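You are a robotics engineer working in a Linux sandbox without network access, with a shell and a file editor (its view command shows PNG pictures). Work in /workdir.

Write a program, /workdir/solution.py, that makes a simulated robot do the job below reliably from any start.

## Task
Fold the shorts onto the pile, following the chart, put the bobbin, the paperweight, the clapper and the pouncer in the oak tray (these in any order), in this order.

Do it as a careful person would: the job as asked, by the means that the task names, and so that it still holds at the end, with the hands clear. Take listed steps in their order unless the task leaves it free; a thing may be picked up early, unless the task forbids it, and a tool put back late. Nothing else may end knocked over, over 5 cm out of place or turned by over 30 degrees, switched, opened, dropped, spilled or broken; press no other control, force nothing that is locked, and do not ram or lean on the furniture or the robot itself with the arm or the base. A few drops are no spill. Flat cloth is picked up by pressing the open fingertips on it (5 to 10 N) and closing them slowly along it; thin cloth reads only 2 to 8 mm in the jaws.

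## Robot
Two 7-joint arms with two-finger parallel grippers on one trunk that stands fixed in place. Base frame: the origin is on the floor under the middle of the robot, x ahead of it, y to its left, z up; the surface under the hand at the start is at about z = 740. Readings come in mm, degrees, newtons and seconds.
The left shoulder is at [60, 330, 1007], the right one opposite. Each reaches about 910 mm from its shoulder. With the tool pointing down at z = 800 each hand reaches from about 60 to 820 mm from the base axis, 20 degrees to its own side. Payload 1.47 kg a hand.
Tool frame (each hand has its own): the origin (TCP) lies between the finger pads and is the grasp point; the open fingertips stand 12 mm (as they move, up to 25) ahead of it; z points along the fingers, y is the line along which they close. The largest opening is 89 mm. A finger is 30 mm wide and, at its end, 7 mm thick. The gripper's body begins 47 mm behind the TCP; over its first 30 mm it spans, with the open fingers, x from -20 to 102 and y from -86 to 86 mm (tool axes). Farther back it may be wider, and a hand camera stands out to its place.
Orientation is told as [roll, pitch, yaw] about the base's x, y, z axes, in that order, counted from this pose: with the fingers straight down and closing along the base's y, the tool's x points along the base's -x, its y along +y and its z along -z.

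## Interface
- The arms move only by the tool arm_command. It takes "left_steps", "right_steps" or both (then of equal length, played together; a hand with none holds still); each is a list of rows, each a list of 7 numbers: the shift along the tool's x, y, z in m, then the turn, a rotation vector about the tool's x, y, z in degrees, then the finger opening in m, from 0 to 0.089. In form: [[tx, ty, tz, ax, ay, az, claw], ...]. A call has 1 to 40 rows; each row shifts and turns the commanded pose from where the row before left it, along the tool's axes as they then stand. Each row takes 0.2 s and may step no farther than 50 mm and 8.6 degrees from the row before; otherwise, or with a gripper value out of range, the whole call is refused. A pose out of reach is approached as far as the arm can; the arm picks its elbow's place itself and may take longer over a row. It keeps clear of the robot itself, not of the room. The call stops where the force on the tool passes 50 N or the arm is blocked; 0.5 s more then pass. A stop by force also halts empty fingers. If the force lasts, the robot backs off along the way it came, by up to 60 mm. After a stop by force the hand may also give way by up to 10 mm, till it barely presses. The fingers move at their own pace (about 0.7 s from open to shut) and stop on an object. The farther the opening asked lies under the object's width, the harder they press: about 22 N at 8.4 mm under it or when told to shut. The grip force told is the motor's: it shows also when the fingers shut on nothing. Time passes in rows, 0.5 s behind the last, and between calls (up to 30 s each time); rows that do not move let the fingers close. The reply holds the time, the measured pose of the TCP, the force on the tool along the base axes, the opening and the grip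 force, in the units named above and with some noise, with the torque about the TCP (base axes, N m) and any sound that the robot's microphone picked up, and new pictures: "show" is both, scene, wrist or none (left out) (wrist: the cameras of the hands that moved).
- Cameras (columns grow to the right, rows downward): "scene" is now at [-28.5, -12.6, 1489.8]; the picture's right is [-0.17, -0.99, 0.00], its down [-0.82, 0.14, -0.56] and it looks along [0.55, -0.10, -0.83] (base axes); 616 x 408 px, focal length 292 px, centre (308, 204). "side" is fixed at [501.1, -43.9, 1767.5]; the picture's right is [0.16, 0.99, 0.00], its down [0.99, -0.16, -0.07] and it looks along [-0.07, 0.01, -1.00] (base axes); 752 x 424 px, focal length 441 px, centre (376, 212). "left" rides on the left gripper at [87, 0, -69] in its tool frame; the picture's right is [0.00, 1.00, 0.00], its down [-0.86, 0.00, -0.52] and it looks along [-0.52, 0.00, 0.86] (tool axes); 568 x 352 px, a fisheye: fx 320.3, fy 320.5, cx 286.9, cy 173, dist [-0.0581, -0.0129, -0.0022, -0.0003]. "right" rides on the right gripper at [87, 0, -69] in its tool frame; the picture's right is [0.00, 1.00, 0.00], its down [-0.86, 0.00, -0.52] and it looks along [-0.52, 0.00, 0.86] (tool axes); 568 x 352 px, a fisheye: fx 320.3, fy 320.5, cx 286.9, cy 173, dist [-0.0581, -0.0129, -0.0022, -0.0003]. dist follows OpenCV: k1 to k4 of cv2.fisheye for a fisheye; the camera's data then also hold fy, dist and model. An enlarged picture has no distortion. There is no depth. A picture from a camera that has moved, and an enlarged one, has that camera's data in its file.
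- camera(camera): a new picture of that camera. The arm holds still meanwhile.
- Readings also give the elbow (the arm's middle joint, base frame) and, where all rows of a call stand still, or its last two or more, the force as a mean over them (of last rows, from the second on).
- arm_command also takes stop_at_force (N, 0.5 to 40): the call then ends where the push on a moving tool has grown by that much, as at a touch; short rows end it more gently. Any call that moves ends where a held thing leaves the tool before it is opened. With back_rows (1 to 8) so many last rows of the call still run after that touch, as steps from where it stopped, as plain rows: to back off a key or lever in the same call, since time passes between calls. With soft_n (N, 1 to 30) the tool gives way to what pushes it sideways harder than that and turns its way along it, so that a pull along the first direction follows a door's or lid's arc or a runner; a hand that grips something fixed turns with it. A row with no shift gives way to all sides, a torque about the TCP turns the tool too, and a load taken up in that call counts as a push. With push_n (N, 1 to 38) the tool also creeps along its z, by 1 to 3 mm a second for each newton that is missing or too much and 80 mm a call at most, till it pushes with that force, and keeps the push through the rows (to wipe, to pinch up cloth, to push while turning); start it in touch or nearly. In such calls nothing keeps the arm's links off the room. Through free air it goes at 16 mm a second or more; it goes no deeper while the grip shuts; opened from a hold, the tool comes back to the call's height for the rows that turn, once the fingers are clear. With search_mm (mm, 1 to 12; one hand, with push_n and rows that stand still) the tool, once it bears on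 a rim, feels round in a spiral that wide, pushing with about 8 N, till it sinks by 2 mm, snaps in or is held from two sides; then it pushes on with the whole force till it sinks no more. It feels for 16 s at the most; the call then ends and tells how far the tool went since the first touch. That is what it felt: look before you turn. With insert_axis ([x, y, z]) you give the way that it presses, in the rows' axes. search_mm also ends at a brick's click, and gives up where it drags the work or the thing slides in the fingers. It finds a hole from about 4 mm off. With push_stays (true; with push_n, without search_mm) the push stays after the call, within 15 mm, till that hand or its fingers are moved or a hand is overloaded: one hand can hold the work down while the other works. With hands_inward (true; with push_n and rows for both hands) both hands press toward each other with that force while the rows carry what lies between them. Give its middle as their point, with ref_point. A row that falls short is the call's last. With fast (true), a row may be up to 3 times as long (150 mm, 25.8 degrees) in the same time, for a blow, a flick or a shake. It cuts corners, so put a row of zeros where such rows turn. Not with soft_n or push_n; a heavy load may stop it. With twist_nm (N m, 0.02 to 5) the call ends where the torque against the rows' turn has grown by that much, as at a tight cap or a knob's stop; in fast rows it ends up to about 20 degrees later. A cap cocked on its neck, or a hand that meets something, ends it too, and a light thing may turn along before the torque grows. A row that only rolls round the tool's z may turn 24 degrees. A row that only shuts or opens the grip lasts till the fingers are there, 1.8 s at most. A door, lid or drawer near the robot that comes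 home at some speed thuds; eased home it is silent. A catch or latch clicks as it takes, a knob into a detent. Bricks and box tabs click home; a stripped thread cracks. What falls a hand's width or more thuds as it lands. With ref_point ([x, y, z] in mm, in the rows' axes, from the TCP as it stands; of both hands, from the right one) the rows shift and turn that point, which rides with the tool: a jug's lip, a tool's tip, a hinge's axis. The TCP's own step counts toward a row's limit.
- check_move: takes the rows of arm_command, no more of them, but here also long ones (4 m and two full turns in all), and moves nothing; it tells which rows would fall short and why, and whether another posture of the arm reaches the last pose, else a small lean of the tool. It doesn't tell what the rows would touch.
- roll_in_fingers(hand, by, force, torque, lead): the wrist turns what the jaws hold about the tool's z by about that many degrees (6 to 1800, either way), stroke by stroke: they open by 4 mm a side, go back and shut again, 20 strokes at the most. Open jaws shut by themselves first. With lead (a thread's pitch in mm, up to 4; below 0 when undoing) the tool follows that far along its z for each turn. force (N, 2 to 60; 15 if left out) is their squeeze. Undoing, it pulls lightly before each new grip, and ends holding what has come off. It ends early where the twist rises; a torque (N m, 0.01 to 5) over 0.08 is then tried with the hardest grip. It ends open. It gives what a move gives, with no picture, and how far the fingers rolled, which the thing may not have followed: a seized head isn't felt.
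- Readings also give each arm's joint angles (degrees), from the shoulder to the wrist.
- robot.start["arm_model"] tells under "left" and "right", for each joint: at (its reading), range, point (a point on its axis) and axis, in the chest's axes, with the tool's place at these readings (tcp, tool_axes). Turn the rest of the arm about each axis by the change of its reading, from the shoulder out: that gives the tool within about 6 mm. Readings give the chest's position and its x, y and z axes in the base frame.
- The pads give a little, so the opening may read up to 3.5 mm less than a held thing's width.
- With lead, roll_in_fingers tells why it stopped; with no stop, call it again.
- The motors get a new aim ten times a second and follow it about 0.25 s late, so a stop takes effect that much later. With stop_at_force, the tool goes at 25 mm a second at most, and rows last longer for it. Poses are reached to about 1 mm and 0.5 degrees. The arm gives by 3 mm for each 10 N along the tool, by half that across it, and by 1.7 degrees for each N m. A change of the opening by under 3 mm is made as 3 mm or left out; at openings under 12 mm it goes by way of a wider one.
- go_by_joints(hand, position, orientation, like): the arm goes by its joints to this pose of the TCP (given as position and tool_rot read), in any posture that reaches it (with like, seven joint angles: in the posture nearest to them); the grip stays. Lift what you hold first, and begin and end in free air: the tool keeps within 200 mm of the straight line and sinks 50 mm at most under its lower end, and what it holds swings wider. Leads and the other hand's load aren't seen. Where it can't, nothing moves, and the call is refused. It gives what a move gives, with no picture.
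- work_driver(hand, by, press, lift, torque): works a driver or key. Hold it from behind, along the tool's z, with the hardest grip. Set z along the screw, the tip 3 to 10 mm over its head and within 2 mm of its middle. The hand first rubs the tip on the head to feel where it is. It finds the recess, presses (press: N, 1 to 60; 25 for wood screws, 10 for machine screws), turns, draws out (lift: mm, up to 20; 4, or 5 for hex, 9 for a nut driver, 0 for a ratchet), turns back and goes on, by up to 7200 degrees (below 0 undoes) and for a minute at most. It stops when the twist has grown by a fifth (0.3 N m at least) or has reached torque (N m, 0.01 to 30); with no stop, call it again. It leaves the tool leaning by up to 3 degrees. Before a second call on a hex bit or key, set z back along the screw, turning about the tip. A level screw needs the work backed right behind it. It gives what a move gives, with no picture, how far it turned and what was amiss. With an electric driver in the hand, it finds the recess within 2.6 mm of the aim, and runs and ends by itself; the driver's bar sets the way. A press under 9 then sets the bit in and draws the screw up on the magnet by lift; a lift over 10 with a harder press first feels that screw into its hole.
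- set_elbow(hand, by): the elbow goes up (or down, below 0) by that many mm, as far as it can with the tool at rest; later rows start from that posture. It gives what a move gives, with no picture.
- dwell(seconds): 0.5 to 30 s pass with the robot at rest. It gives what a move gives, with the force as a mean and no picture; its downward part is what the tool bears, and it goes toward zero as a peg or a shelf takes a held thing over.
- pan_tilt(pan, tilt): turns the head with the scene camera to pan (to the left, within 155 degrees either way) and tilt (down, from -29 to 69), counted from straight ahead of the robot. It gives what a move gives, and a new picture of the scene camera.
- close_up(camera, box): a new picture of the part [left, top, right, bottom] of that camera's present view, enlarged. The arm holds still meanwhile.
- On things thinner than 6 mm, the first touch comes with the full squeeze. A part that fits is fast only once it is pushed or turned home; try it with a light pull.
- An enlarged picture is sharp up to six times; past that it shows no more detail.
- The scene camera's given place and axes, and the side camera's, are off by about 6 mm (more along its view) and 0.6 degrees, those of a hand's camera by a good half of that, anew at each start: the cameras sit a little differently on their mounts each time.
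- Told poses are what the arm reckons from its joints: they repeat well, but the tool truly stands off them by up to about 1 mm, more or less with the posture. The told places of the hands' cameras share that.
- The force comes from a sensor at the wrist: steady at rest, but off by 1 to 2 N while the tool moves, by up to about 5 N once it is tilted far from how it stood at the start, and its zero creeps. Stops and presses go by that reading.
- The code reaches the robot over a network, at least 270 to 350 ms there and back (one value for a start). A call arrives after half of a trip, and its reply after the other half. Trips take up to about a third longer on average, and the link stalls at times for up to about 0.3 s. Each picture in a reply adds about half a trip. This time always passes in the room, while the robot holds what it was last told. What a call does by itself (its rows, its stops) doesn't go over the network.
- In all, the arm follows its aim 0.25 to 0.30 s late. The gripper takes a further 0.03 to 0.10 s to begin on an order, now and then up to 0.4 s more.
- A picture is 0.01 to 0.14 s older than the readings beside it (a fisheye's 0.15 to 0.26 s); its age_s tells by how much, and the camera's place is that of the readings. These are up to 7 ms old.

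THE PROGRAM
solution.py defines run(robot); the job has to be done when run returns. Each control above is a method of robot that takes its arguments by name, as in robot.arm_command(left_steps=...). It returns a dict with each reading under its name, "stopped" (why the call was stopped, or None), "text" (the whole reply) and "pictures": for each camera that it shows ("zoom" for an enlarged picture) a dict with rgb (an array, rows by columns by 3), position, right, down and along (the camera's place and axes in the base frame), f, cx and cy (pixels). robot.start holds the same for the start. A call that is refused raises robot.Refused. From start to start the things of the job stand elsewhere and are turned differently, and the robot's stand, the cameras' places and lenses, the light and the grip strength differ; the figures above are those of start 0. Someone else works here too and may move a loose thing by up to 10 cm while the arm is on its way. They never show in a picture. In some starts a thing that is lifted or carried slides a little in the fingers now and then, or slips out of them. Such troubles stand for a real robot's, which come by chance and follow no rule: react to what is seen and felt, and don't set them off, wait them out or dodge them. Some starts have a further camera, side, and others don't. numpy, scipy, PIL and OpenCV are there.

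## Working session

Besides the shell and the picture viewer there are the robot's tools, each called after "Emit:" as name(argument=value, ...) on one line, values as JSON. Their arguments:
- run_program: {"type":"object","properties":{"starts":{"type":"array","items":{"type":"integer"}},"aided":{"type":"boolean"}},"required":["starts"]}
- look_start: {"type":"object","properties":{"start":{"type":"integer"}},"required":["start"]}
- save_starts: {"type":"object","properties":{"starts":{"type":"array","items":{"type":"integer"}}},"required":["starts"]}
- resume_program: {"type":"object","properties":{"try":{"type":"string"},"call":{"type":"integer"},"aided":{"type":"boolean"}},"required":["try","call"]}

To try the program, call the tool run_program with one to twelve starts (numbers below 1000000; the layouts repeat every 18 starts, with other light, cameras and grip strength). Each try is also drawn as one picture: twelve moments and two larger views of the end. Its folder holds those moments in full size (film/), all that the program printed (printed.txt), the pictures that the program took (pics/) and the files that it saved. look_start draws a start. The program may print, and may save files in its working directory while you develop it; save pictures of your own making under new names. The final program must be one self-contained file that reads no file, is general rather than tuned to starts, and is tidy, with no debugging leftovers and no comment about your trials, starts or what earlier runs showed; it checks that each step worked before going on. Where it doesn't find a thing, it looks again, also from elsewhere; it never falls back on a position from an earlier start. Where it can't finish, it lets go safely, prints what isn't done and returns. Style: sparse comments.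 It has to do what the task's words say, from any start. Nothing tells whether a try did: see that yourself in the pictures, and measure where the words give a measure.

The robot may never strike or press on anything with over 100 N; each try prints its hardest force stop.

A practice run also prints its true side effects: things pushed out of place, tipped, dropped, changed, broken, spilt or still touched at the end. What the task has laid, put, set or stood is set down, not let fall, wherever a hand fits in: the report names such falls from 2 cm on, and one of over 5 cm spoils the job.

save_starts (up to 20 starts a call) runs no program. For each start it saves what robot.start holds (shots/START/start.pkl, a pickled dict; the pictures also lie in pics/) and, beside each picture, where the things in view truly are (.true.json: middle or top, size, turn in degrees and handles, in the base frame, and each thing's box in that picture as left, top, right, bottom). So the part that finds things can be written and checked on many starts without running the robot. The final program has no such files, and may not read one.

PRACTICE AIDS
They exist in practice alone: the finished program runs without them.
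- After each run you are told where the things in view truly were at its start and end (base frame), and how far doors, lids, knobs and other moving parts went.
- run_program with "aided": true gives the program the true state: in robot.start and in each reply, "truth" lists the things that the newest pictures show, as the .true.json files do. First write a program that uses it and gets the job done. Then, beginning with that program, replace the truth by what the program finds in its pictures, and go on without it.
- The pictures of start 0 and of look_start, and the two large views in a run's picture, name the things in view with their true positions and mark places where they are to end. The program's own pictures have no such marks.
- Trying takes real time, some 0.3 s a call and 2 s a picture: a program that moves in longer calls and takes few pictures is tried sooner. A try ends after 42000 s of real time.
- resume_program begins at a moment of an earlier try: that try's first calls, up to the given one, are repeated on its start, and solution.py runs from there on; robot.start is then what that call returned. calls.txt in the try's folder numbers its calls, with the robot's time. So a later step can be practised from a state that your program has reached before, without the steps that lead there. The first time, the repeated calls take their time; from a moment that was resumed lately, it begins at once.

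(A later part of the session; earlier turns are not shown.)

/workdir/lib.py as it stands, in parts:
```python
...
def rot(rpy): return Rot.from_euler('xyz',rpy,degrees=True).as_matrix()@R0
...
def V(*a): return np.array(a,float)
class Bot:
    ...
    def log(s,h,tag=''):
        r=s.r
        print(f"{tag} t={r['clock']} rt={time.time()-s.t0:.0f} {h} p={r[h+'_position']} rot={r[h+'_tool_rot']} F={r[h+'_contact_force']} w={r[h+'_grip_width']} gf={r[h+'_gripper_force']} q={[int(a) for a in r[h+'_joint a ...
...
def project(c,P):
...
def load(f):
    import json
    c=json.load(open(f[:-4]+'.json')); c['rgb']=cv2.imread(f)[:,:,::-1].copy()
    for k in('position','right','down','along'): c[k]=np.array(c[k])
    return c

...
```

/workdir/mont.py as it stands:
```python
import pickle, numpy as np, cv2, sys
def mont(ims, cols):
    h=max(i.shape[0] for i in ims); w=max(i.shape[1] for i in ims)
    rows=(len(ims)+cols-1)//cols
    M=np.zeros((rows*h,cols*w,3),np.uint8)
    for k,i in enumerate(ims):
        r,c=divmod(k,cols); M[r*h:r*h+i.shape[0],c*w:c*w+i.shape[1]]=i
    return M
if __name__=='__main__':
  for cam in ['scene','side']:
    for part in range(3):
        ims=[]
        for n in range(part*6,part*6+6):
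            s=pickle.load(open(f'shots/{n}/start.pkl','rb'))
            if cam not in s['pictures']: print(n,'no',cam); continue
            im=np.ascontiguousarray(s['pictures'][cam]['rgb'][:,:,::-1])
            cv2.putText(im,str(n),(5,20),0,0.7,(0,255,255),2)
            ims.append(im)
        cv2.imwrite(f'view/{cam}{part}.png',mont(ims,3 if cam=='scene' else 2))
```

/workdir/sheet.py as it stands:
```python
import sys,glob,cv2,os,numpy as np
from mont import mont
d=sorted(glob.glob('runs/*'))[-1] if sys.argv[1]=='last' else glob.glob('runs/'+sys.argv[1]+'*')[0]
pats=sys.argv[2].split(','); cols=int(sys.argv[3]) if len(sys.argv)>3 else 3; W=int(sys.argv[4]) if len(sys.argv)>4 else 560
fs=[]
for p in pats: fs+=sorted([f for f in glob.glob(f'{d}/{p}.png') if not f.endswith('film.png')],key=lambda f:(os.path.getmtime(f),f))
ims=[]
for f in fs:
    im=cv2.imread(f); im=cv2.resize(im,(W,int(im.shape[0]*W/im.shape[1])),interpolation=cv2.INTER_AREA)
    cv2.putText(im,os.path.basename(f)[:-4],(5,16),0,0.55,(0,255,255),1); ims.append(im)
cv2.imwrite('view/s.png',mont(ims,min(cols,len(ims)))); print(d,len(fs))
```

View /workdir/view/s.png

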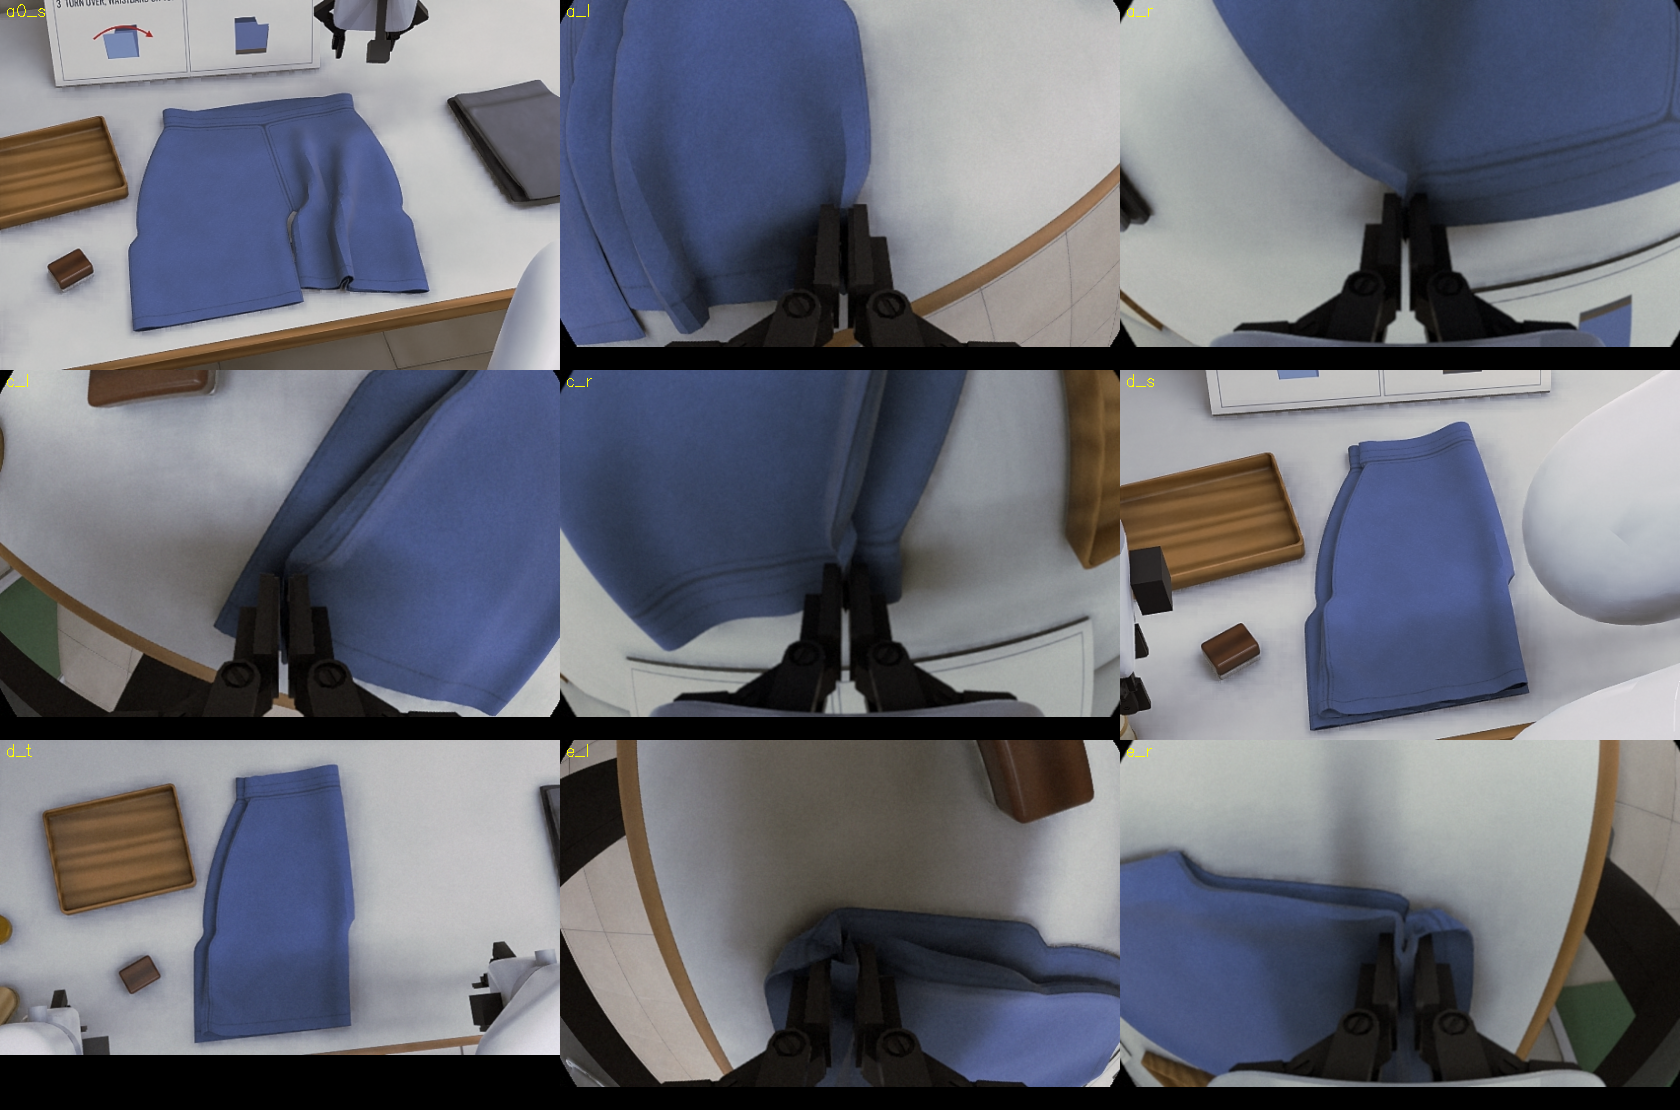

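View /workdir/runs/009_start2/film.png

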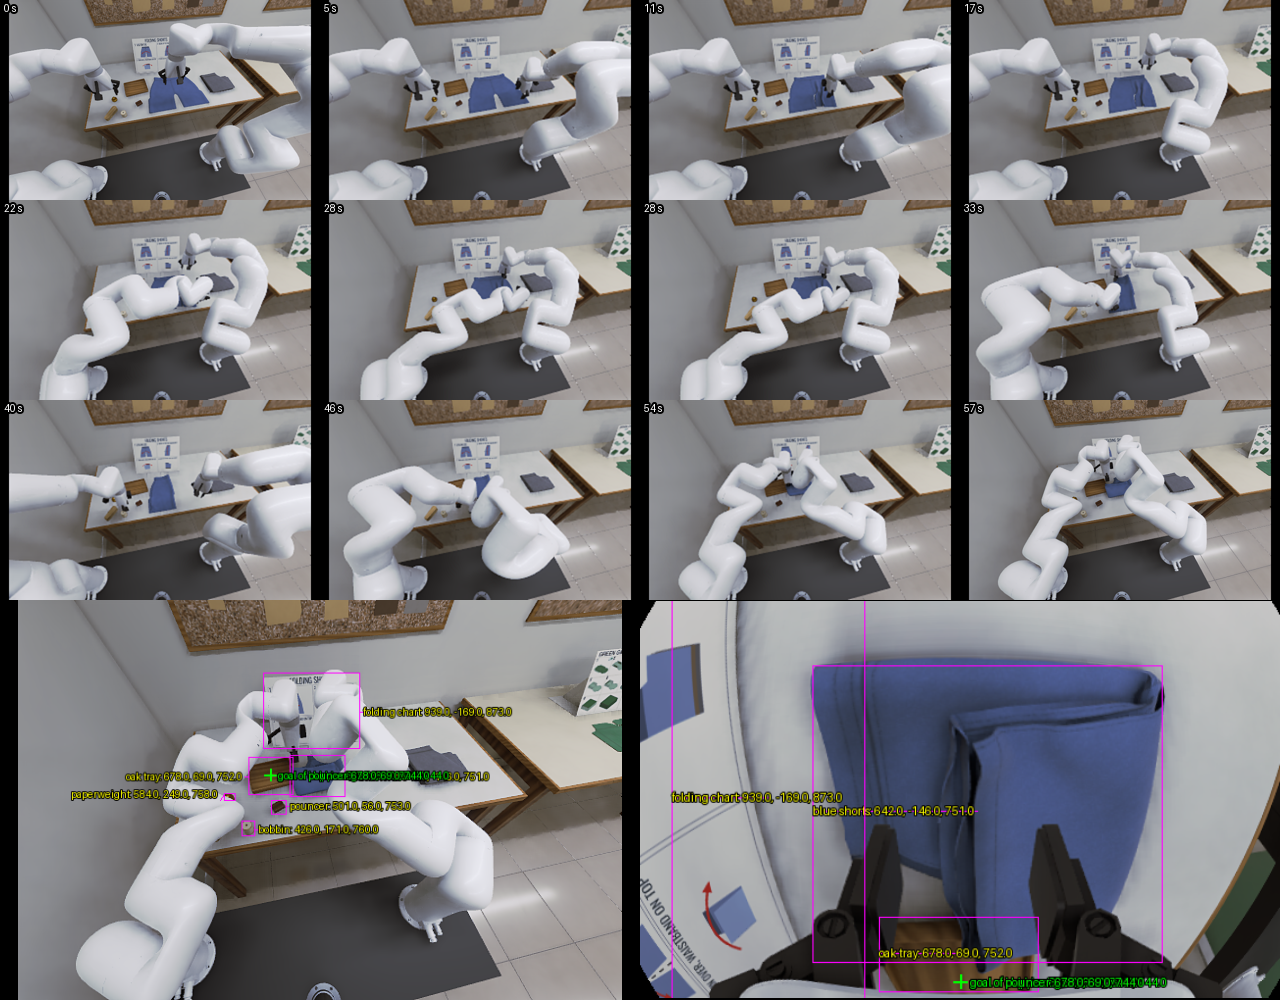

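```bash
cd /workdir && python3 sheet.py 007 'a_r,b_s,c_s,d_s,e_s,f_s,g_r,h_s,h_t' 3 560; cut -c1-200 runs/007_start6/printed.txt; tail -30 runs/007_start6/solution.py
```

```text
runs/007_start6 9
f3 over t=54.4 rt=9 right p=[452.6, 5.5, 790.1] rot=[-0.1, 0.2, 89.9] F=[0.4, -0.5, 0.3] w=63.6 gf=0.0 q=[18, 25, 22, 117, -15, 40, 141]  
f3 down t=55.6 rt=22 right p=[455.0, 6.7, 767.2] rot=[-0.5, 0.0, 89.7] F=[0.6, -2.4, 4.8] w=64.3 gf=0.9 q=[19, 28, 21, 117, -17, 36, 142]  
f3 press t=56.8 rt=40 right p=[454.8, 6.6, 767.0] rot=[-0.7, -0.1, 89.7] F=[0.9, -2.2, 5.0] w=64.3 gf=1.3 q=[20, 28, 21, 117, -17, 36, 142]  
f3 close t=59.6 rt=90 right p=[485.0, 8.3, 773.8] rot=[-0.3, -0.4, 90.3] F=[-2.5, 0.6, 7.7] w=9.6 gf=28.0 q=[19, 31, 20, 111, -16, 40, 139]  
   truth a_r [546.0, 7.0, 751.0] [[571.0, 131.0, 757.0], [604.0, 119.0, 744.0], [664.0, 31.0, 767.0], [670.0, 40.0, 749.0]] [666.0, -100.0, 749.0] 789.0 0.3
 t=61.9 rt=129 right p=[545.6, 6.4, 868.4] rot=[0.0, 0.0, 90.1] F=[-0.1, -0.6, -1.2] w=8.8 gf=26.3 q=[17, 30, 20, 94, -12, 57, 132]  
   truth b_s [571.0, 5.0, 788.0] [[584.0, 121.0, 754.0], [600.0, 116.0, 741.0], [665.0, 31.0, 767.0], [670.0, 41.0, 749.0]] [668.0, -100.0, 749.0] 883.0 0.21
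 t=64.3 rt=172 right p=[585.5, 8.9, 1014.5] rot=[0.0, 0.0, 90.0] F=[0.5, 0.0, -1.2] w=8.8 gf=26.6 q=[20, 33, 19, 65, -10, 83, 128]  
   truth c_s [586.0, 8.0, 910.0] [[598.0, 106.0, 880.0], [575.0, 103.0, 849.0], [614.0, 44.0, 784.0], [573.0, 51.0, 773.0]] [598.0, -85.0, 774.0] 1028.0 0.1
 t=68.7 rt=245 right p=[559.6, -250.1, 1033.3] rot=[0.2, 0.1, 179.9] F=[0.1, 0.2, -1.6] w=8.4 gf=24.8 q=[-13, 5, 24, 99, -2, 74, 11]  
   truth d_s [558.0, -252.0, 925.0] [[465.0, -236.0, 895.0], [465.0, -256.0, 864.0], [522.0, -217.0, 800.0], [512.0, -259.0, 789.0]] [647.0, -257.0, 787.0] 1044.0 0.1
 t=73.4 rt=344 right p=[591.5, -474.4, 1028.7] rot=[0.1, 0.0, -80.7] F=[0.5, 0.1, -1.4] w=7.9 gf=24.2 q=[-31, 15, 18, 88, -4, 76, -111]  
   truth e_s [595.0, -477.0, 918.0] [[588.0, -569.0, 890.0], [608.0, -568.0, 858.0], [563.0, -520.0, 795.0], [606.0, -523.0, 783.0]] [585.0, -392.0, 778.0] 1038.0 0.09
 t=76.3 rt=387 right p=[492.3, -489.5, 897.6] rot=[0.1, 0.1, -80.8] F=[1.1, 0.0, -0.8] w=7.9 gf=23.8 q=[-35, 3, 15, 125, -1, 51, -118]  
   truth f_s [538.0, -487.0, 818.0] [[491.0, -600.0, 773.0], [563.0, -581.0, 772.0], [568.0, -523.0, 779.0], [619.0, -516.0, 741.0]] [584.0, -391.0, 762.0] 908.0 0.22
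 t=78.8 rt=433 right p=[406.6, -506.7, 808.9] rot=[0.8, -0.5, -80.7] F=[1.6, -0.9, 9.6] w=8.8 gf=25.8 q=[-38, 1, 11, 146, 0, 32, -126]  
   truth g_r [481.0, -495.0, 787.0] [[492.0, -599.0, 773.0], [543.0, -590.0, 777.0], [540.0, -515.0, 773.0], [607.0, -510.0, 775.0]] [585.0, -386.0, 773.0] 823.0 0.29
rel t=81.2 rt=476 right p=[377.1, -509.3, 873.4] rot=[0.0, 0.1, -80.9] F=[0.2, -0.1, -0.2] w=35.5 gf=0.2 q=[-43, -12, 14, 146, 4, 45, -132]  
 t=84.0 rt=482 right p=[399.8, -650.2, 999.9] rot=[0.2, 0.2, -160.0] F=[0.1, 0.1, -0.5] w=35.5 gf=0.1 q=[-53, -1, 10, 113, 0, 67, -63]  
   truth h_s [478.0, -496.0, 787.0] [[492.0, -599.0, 772.0], [543.0, -592.0, 777.0], [540.0, -516.0, 773.0], [608.0, -509.0, 774.0]] [585.0, -386.0, 773.0] 817.0 0.33
   truth h_t [478.0, -496.0, 787.0] [[492.0, -599.0, 772.0], [543.0, -592.0, 777.0], [540.0, -516.0, 773.0], [608.0, -509.0, 774.0]] [585.0, -386.0, 773.0] 817.0 0.33
    p,R=b.pose(h); return p+R[:,2]*22
def release(b,outs,w=24,tag='rel'):
    P={h:b.pose(h)[0] for h in outs}
    b.move2({h:[(P[h]+V(0,0,1),None,w),(P[h]+V(0,0,3),None,w),(P[h]+o*18+V(0,0,8),),(P[h]+o*28+V(0,0,25),),(P[h]+o*28+V(0,0,70),)] for h,o in outs.items()},tag=tag)
def run(robot):
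    b=Bot(robot)
    b.cams={c:robot.camera(camera=c)['pictures'][c] for c in('scene','side')}
    x0,yc=303,-100
    C=V(x0+250,yc+110,743)
    pinch(b,{'right':((x0+147+35,yc+106),(-1,0),down(90))},w=64,tag='f3 ')
    b.snap('right','a_r')
    t=tip(b,'right'); R=down(90)
    b.move('right',(tcp(t+V(10,0,25),R),),(tcp(t+V(60,0,100),R),),step=30)
    b.zoom('scene','b_s',C+V(0,0,50),200)
    b.move('right',(tcp(t+V(100,0,170),R),),(tcp(t+V(100,0,240),R),),step=30)
    b.zoom('scene','c_s',C+V(0,0,120),200)
    a=np.radians(9); U=V(np.cos(a),np.sin(a),0); W=V(-np.sin(a),np.cos(a),0); P=V(490,-506,771)
    g=P+W*15
    b.move('right',(tcp(V(560,-250,1010),down(180)),down(180)),step=25,turn=6)
    b.zoom('scene','d_s',V(560,-250,900),200)
    R=down(279)
    b.move('right',(tcp(g+U*105+V(0,0,235),R),R),step=25,turn=6)
    b.zoom('scene','e_s',P+V(50,0,100),200)
    b.move('right',(tcp(g+U*105+V(0,0,200),R),),(tcp(g+U*5+V(0,0,105),R),),step=25)
    b.zoom('scene','f_s',P+V(0,0,50),200)
    b.move('right',(tcp(g-U*75+V(0,0,28),R),),(tcp(g-U*85+V(0,0,10),R),),step=25)
    b.snap('right','g_r')
    release(b,{'right':-U},w=36)
    b.move('right',(V(400,-650,1000),down(200)))
    b.zoom('scene','h_s',P,170); b.zoom('side','h_t',P,170)
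```

View /workdir/view/s.png

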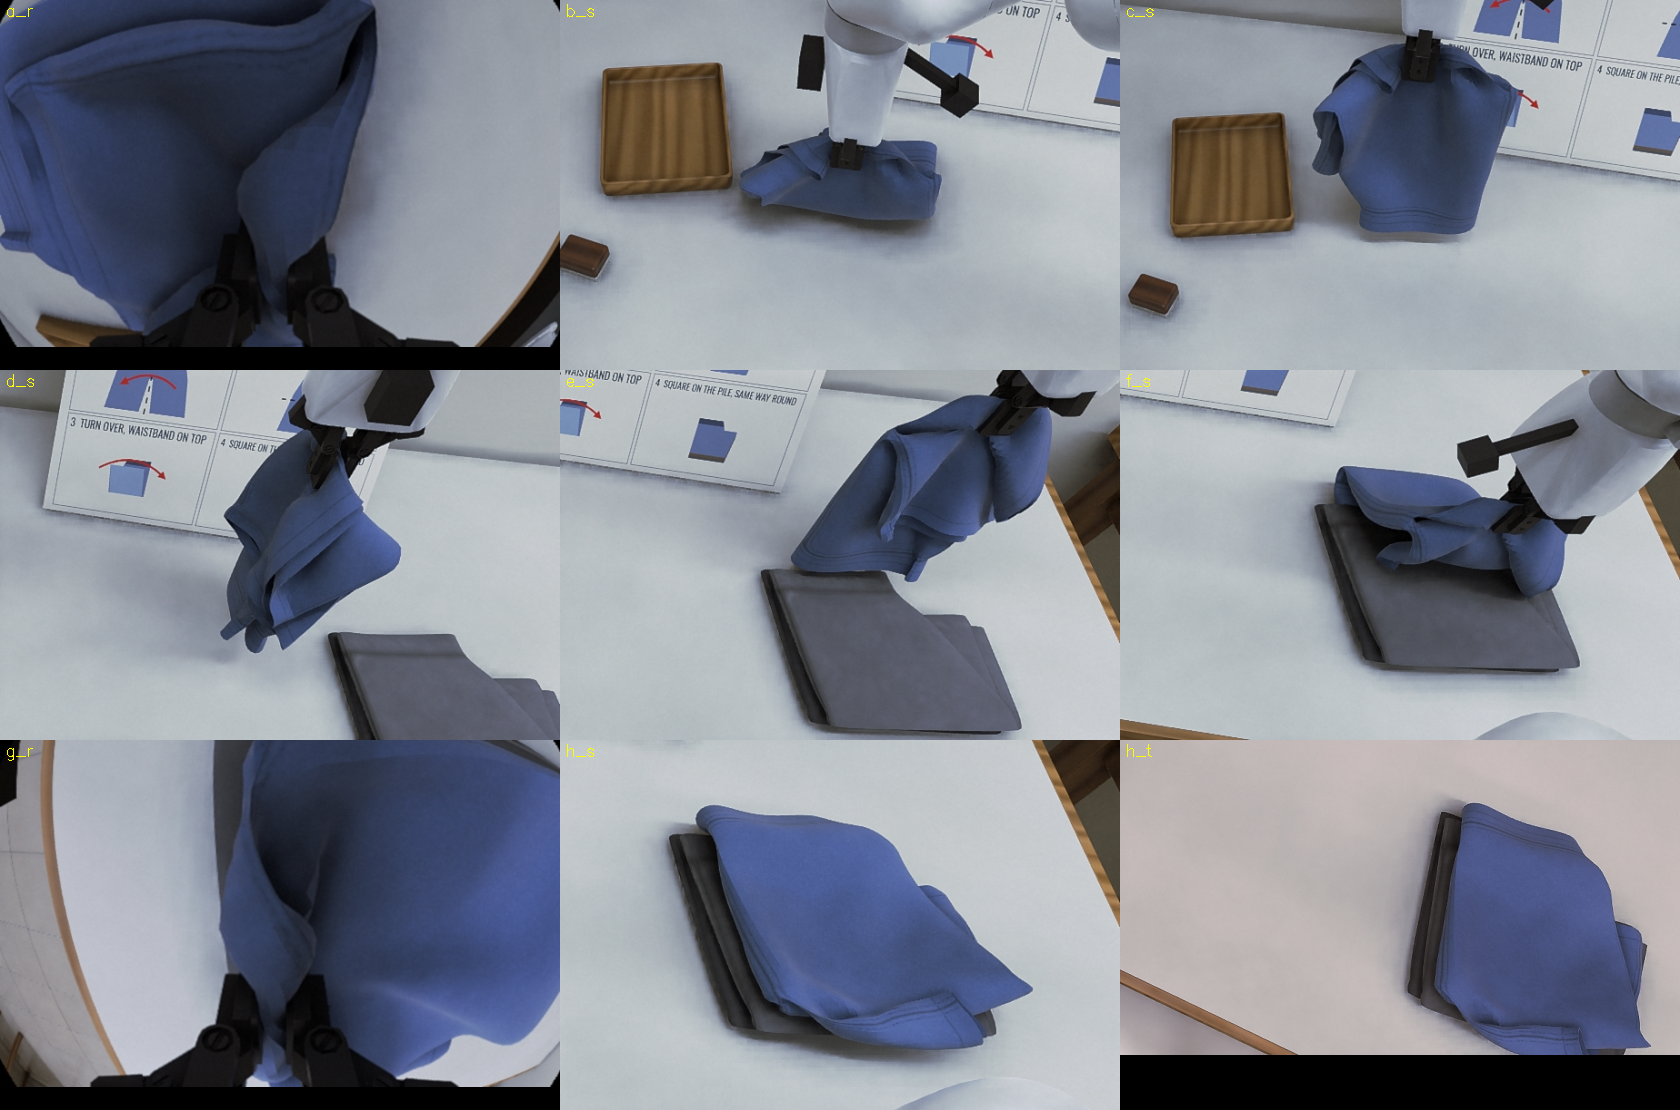

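```bash
cd /workdir && cat mont.py && python3 - <<'E'
import cv2,numpy as np
from mont import mont
ims=[]
for s in (0,3,7,11):
  for h in('left','right'):
    im=cv2.imread(f'shots/{s}/pics/000_{h}.png')[200:352,84:484]
    im=(255*(im/255.)**0.6).astype(np.uint8)
    ims.append(cv2.resize(im,None,fx=2,fy=2,interpolation=cv2.INTER_CUBIC))
cv2.imwrite('view/s.png',mont(ims,2))
E
cat shots/0/pics/000_left.json; cat shots/3/pics/000_left.json
```

```text
import pickle, numpy as np, cv2, sys
def mont(ims, cols):
    h=max(i.shape[0] for i in ims); w=max(i.shape[1] for i in ims)
    rows=(len(ims)+cols-1)//cols
    M=np.zeros((rows*h,cols*w,3),np.uint8)
    for k,i in enumerate(ims):
        r,c=divmod(k,cols); M[r*h:r*h+i.shape[0],c*w:c*w+i.shape[1]]=i
    return M
if __name__=='__main__':
  for cam in ['scene','side']:
    for part in range(3):
        ims=[]
        for n in range(part*6,part*6+6):
            s=pickle.load(open(f'shots/{n}/start.pkl','rb'))
            if cam not in s['pictures']: print(n,'no',cam); continue
            im=np.ascontiguousarray(s['pictures'][cam]['rgb'][:,:,::-1])
            cv2.putText(im,str(n),(5,20),0,0.7,(0,255,255),2)
            ims.append(im)
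        cv2.imwrite(f'view/{cam}{part}.png',mont(ims,3 if cam=='scene' else 2))
{"position": [316.5, 226.6, 1114.9], "right": [0.0069, 1.0, 0.006], "down": [0.8557, -0.0089, 0.5174], "along": [0.5175, 0.0016, -0.8557], "f": 320.3, "cx": 286.9, "cy": 173.0, "fy": 320.5, "dist": [-0.0581, -0.0129, -0.0022, -0.0003], "model": "fisheye", "age_s": 0.239}{"position": [365.8, 200.9, 1124.2], "right": [-0.0014, 1.0, -0.0009], "down": [0.8555, 0.0016, 0.5179], "along": [0.5179, -0.0001, -0.8555], "f": 320.3, "cx": 286.9, "cy": 173.0, "fy": 320.5, "dist": [-0.0581, -0.0129, -0.0022, -0.0003], "model": "fisheye", "age_s": 0.193}
```

View /workdir/view/s.png

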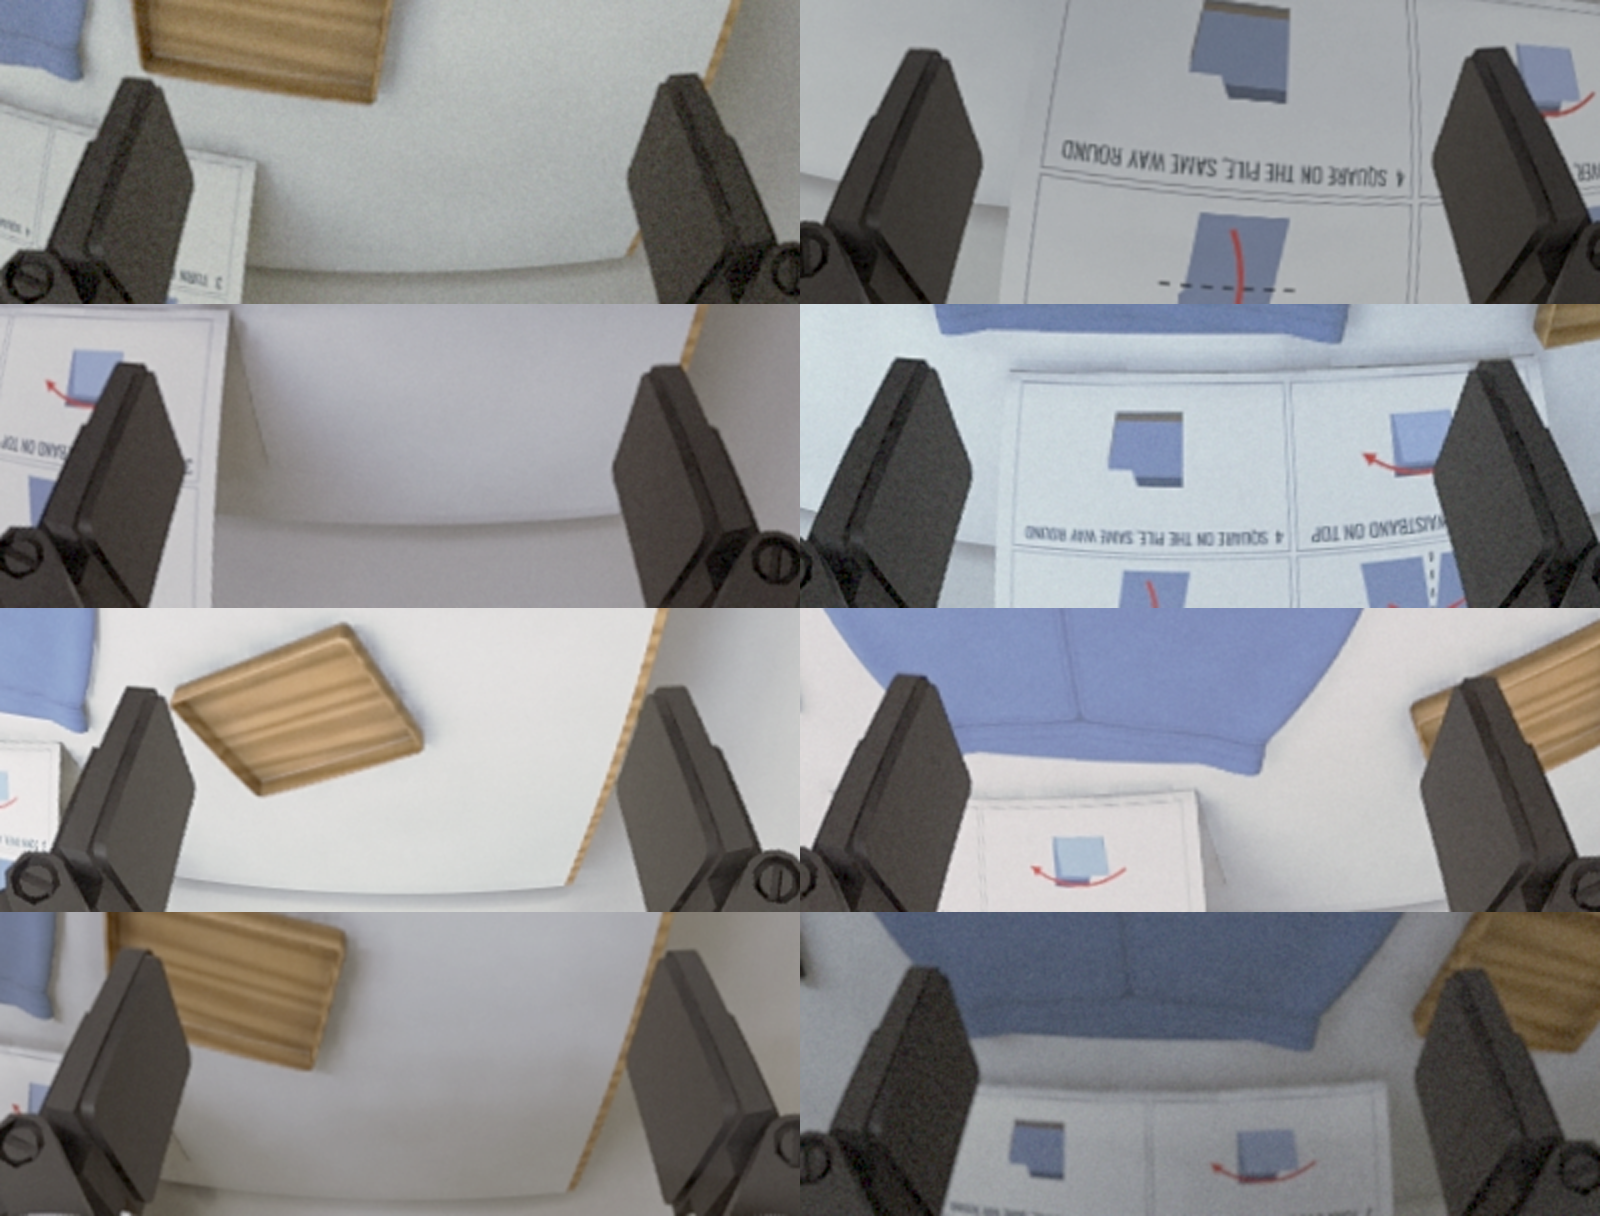

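```bash
cd /workdir && cat > cal.py <<'E'
from lib import *
import pickle,json
from scipy.ndimage import map_coordinates,gaussian_filter
from scipy.optimize import minimize
def finger_edges(w,T=7.,X=15.,Z=12.):
    pts=[]
    for s in(1,-1):
        y=w/2
        for a,b,n in (((X,y+1,Z),(X,y+T-1,Z),4),((X-3,y,Z),(-X+3,y,Z),8),((-X,y,Z-3),(-X,y,Z-25),6),((X,y+T,Z-3),(X,y+T,Z-11),4)):
            L=np.linspace(a,b,n)*[1,s,1]; d=(np.array(b)-a)*[1,s,1]
            pts+=[(p,p+d*0.01,V(0,s*(y+T/2),Z-14)) for p in L]
    return np.array(pts)
def fit(c,p,R,w,**kw):
    g=gaussian_filter(np.log(c['rgb'].max(2)+12.),0.7)
    E=finger_edges(w,**kw)@R.T+p
    uv=project(c,E); t=uv[:,1]-uv[:,0]; n=t[:,::-1]*[1,-1]; n/=np.linalg.norm(n,axis=1)[:,None]
    n*=np.sign(((uv[:,0]-uv[:,2])*n).sum(1))[:,None]
    def score(D,k):
        q=project(c,E[:,0]-D[...,None,:])-0.5
        f=lambda a:map_coordinates(g,[a[...,1],a[...,0]],order=1,mode='nearest')
        return np.clip(f(q+k*n)-f(q-k*n),-0.3,0.7).mean(-1)
    r=np.arange(-9,9.1,1.0); G=np.stack(np.meshgrid(r,r,r),-1).reshape(-1,3)
    d=G[score(G,2.5).argmax()]
    r=np.arange(-1.5,1.6,0.25); G=d+np.stack(np.meshgrid(r,r,r),-1).reshape(-1,3)
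    s=score(G,1.0); return G[s.argmax()],s.max(),E
if __name__=='__main__':
  out=[];ims=[]
  for s in range(18):
    st=pickle.load(open(f'shots/{s}/start.pkl','rb'))
    for h in('left','right'):
        c=st['pictures'][h]; p=np.array(st[h+'_position']); R=rot(st[h+'_tool_rot'])
        c['position']=np.array(c['position'])
        d,sc,E=fit(c,p,R,st[h+'_grip_width'])
        print(s,h,R.T@(c['position']-p),R.T@d,round(sc,2),R.T@(c['position']+d-p),R.T@np.array(c['along'])*100); out.append(R.T@d)
        if s in(0,3,7,11):
            im=cv2.resize((255*(c['rgb'][200:352,84:484,::-1]/255.)**0.6).astype(np.uint8),None,fx=2,fy=2)
            for u,v in (project(c,E[:,0]-d)-[84,200])*2: cv2.circle(im,(int(u),int(v)),1,(0,0,255),-1)
            ims.append(im)
  print(np.mean(out,0),np.std(out,0))
  from mont import mont
  cv2.imwrite('view/s.png',mont(ims[:4],2))
E
python3 cal.py
```

```text
0 left [ 86.5  -0.  -71. ] [ 1.5 -0.8  6.2] 0.67 [ 88.   -0.8 -64.7] [-51.6  -0.1  85.7]
0 right [ 87.3   0.8 -70.1] [-5.5 -1.   5.5] 0.7 [ 81.8  -0.1 -64.6] [-51.6  -0.1  85.7]
1 left [ 86.4  -0.2 -70.9] [ 2. -0. -4.] 0.67 [ 88.4  -0.2 -74.9] [-51.8  -0.1  85.5]
1 right [ 86.9   1.  -69.9] [-3.   3.5 -0. ] 0.68 [ 83.9   4.5 -70. ] [-51.8  -0.1  85.5]
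2 left [ 87.   -0.2 -70.5] [-1.  -0.2  1.8] 0.64 [ 86.   -0.4 -68.8] [-51.8   0.1  85.5]
2 right [ 86.1  -0.7 -67.4] [ 0.8 -0.5 -9.2] 0.63 [ 86.9  -1.2 -76.7] [-51.9   0.1  85.5]
3 left [ 86.4   0.4 -70.5] [1.2 1.3 2.2] 0.67 [ 87.6   1.6 -68.2] [-51.8  -0.1  85.5]
3 right [ 87.3  -0.6 -69.7] [-7.  1.  9.] 0.69 [ 80.3   0.4 -60.7] [-51.8   0.1  85.5]
4 left [ 86.9   0.4 -71.1] [4.  0.7 1.2] 0.55 [ 90.9   1.2 -69.9] [-51.7  -0.1  85.6]
4 right [ 86.5  -1.1 -70.1] [ 0.5 -0.5  5.3] 0.63 [ 87.   -1.6 -64.8] [-51.7   0.   85.6]
5 left [ 86.9  -0.1 -70.4] [ 2.7  5.  -3.3] 0.67 [ 89.6   4.9 -73.6] [-51.7   0.1  85.6]
5 right [ 85.8   0.  -69.7] [-1.3  2.2  4.7] 0.66 [ 84.6   2.2 -64.9] [-51.7   0.1  85.6]
6 left [ 86.9   0.3 -70.7] [-4.  -2.2  4.2] 0.57 [ 82.9  -1.9 -66.5] [-51.7   0.2  85.6]
6 right [ 87.2  -1.2 -70. ] [-0.7  4.2 -0. ] 0.65 [ 86.5   3.  -70. ] [-51.8   0.1  85.6]
7 left [ 86.5   0.1 -70.5] [4.5 0.2 3.3] 0.6 [ 91.    0.4 -67.2] [-51.7  -0.2  85.6]
7 right [ 87.6  -0.3 -69.8] [-3.5  2.8  7.5] 0.65 [ 84.1   2.4 -62.3] [-51.7  -0.1  85.6]
8 left [ 86.4   0.5 -71. ] [-0.5 -0.2  0.5] 0.62 [ 85.9   0.2 -70.4] [-51.6   0.   85.7]
8 right [ 87.8  -0.3 -70.1] [ 2.  -3.8 -1. ] 0.66 [ 89.8  -4.1 -71.1] [-51.7   0.1  85.6]
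9 left [ 86.6   0.2 -70.7] [-0.2 -1.   0.8] 0.61 [ 86.3  -0.8 -69.9] [-51.7  -0.   85.6]
9 right [ 86.3   0.5 -70.1] [-1.2 -1.2  0.2] 0.63 [ 85.1  -0.8 -69.8] [-51.8  -0.   85.6]
10 left [ 86.5   0.  -70.9] [-3.5 -2.   2.5] 0.69 [ 83.   -2.  -68.3] [-51.7  -0.1  85.6]
10 right [ 87.4  -0.9 -70.2] [0.8 0.5 0.2] 0.69 [ 88.1  -0.4 -70. ] [-51.7  -0.1  85.6]
11 left [ 86.9  -0.2 -70.6] [-4.  -0.3  1.2] 0.44 [ 82.9  -0.5 -69.4] [-51.6  -0.1  85.7]
11 right [ 85.9   0.4 -70.2] [-0.5  1.7  3. ] 0.5 [ 85.4   2.2 -67.2] [-51.6  -0.1  85.6]
12 left [ 86.6  -0.3 -71.1] [-1.3 -0.2 -3. ] 0.59 [ 85.3  -0.5 -74.1] [-51.6  -0.1  85.7]
12 right [ 85.7   0.2 -70.3] [2.2 2.  4.8] 0.66 [ 87.9   2.2 -65.5] [-51.7  -0.1  85.6]
13 left [ 86.9   0.3 -70.7] [0.7 1.2 7.8] 0.58 [ 87.7   1.6 -63. ] [-51.9  -0.   85.5]
13 right [ 87.4  -0.6 -70.1] [-4.8 -3.8 10.2] 0.7 [ 82.7  -4.3 -59.8] [-51.9  -0.1  85.5]
14 left [ 86.3   0.4 -70.5] [-4.3  0.7  9.8] 0.66 [ 82.    1.1 -60.7] [-51.6  -0.1  85.7]
14 right [ 87.3  -0.  -70.5] [-1.3 -2.2  6. ] 0.64 [ 86.   -2.3 -64.5] [-51.6   0.1  85.7]
15 left [ 86.9   0.3 -70.9] [ 3.  -2.   4.2] 0.54 [ 89.9  -1.7 -66.6] [-51.7  -0.2  85.6]
15 right [ 86.5  -0.8 -69.9] [0.5 3.  2.8] 0.69 [ 87.    2.2 -67.1] [-51.8  -0.1  85.5]
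16 left [ 86.6  -0.2 -70.7] [-8.5  1.  10.2] 0.66 [ 78.1   0.8 -60.4] [-51.8   0.1  85.5]
16 right [ 87.3   1.3 -70.1] [-0.   0.2 -0.5] 0.61 [ 87.3   1.6 -70.6] [-51.8   0.1  85.5]
17 left [ 86.7  -0.2 -70.7] [-4.5 -2.5  5.5] 0.62 [ 82.2  -2.7 -65.2] [-51.8   0.   85.5]
17 right [ 86.3   1.2 -70.1] [-0.5 -0.8  4.8] 0.62 [ 85.8   0.4 -65.3] [-51.8   0.1  85.5]
[-1.   0.2  2.9] [3.  2.  4.2]
```

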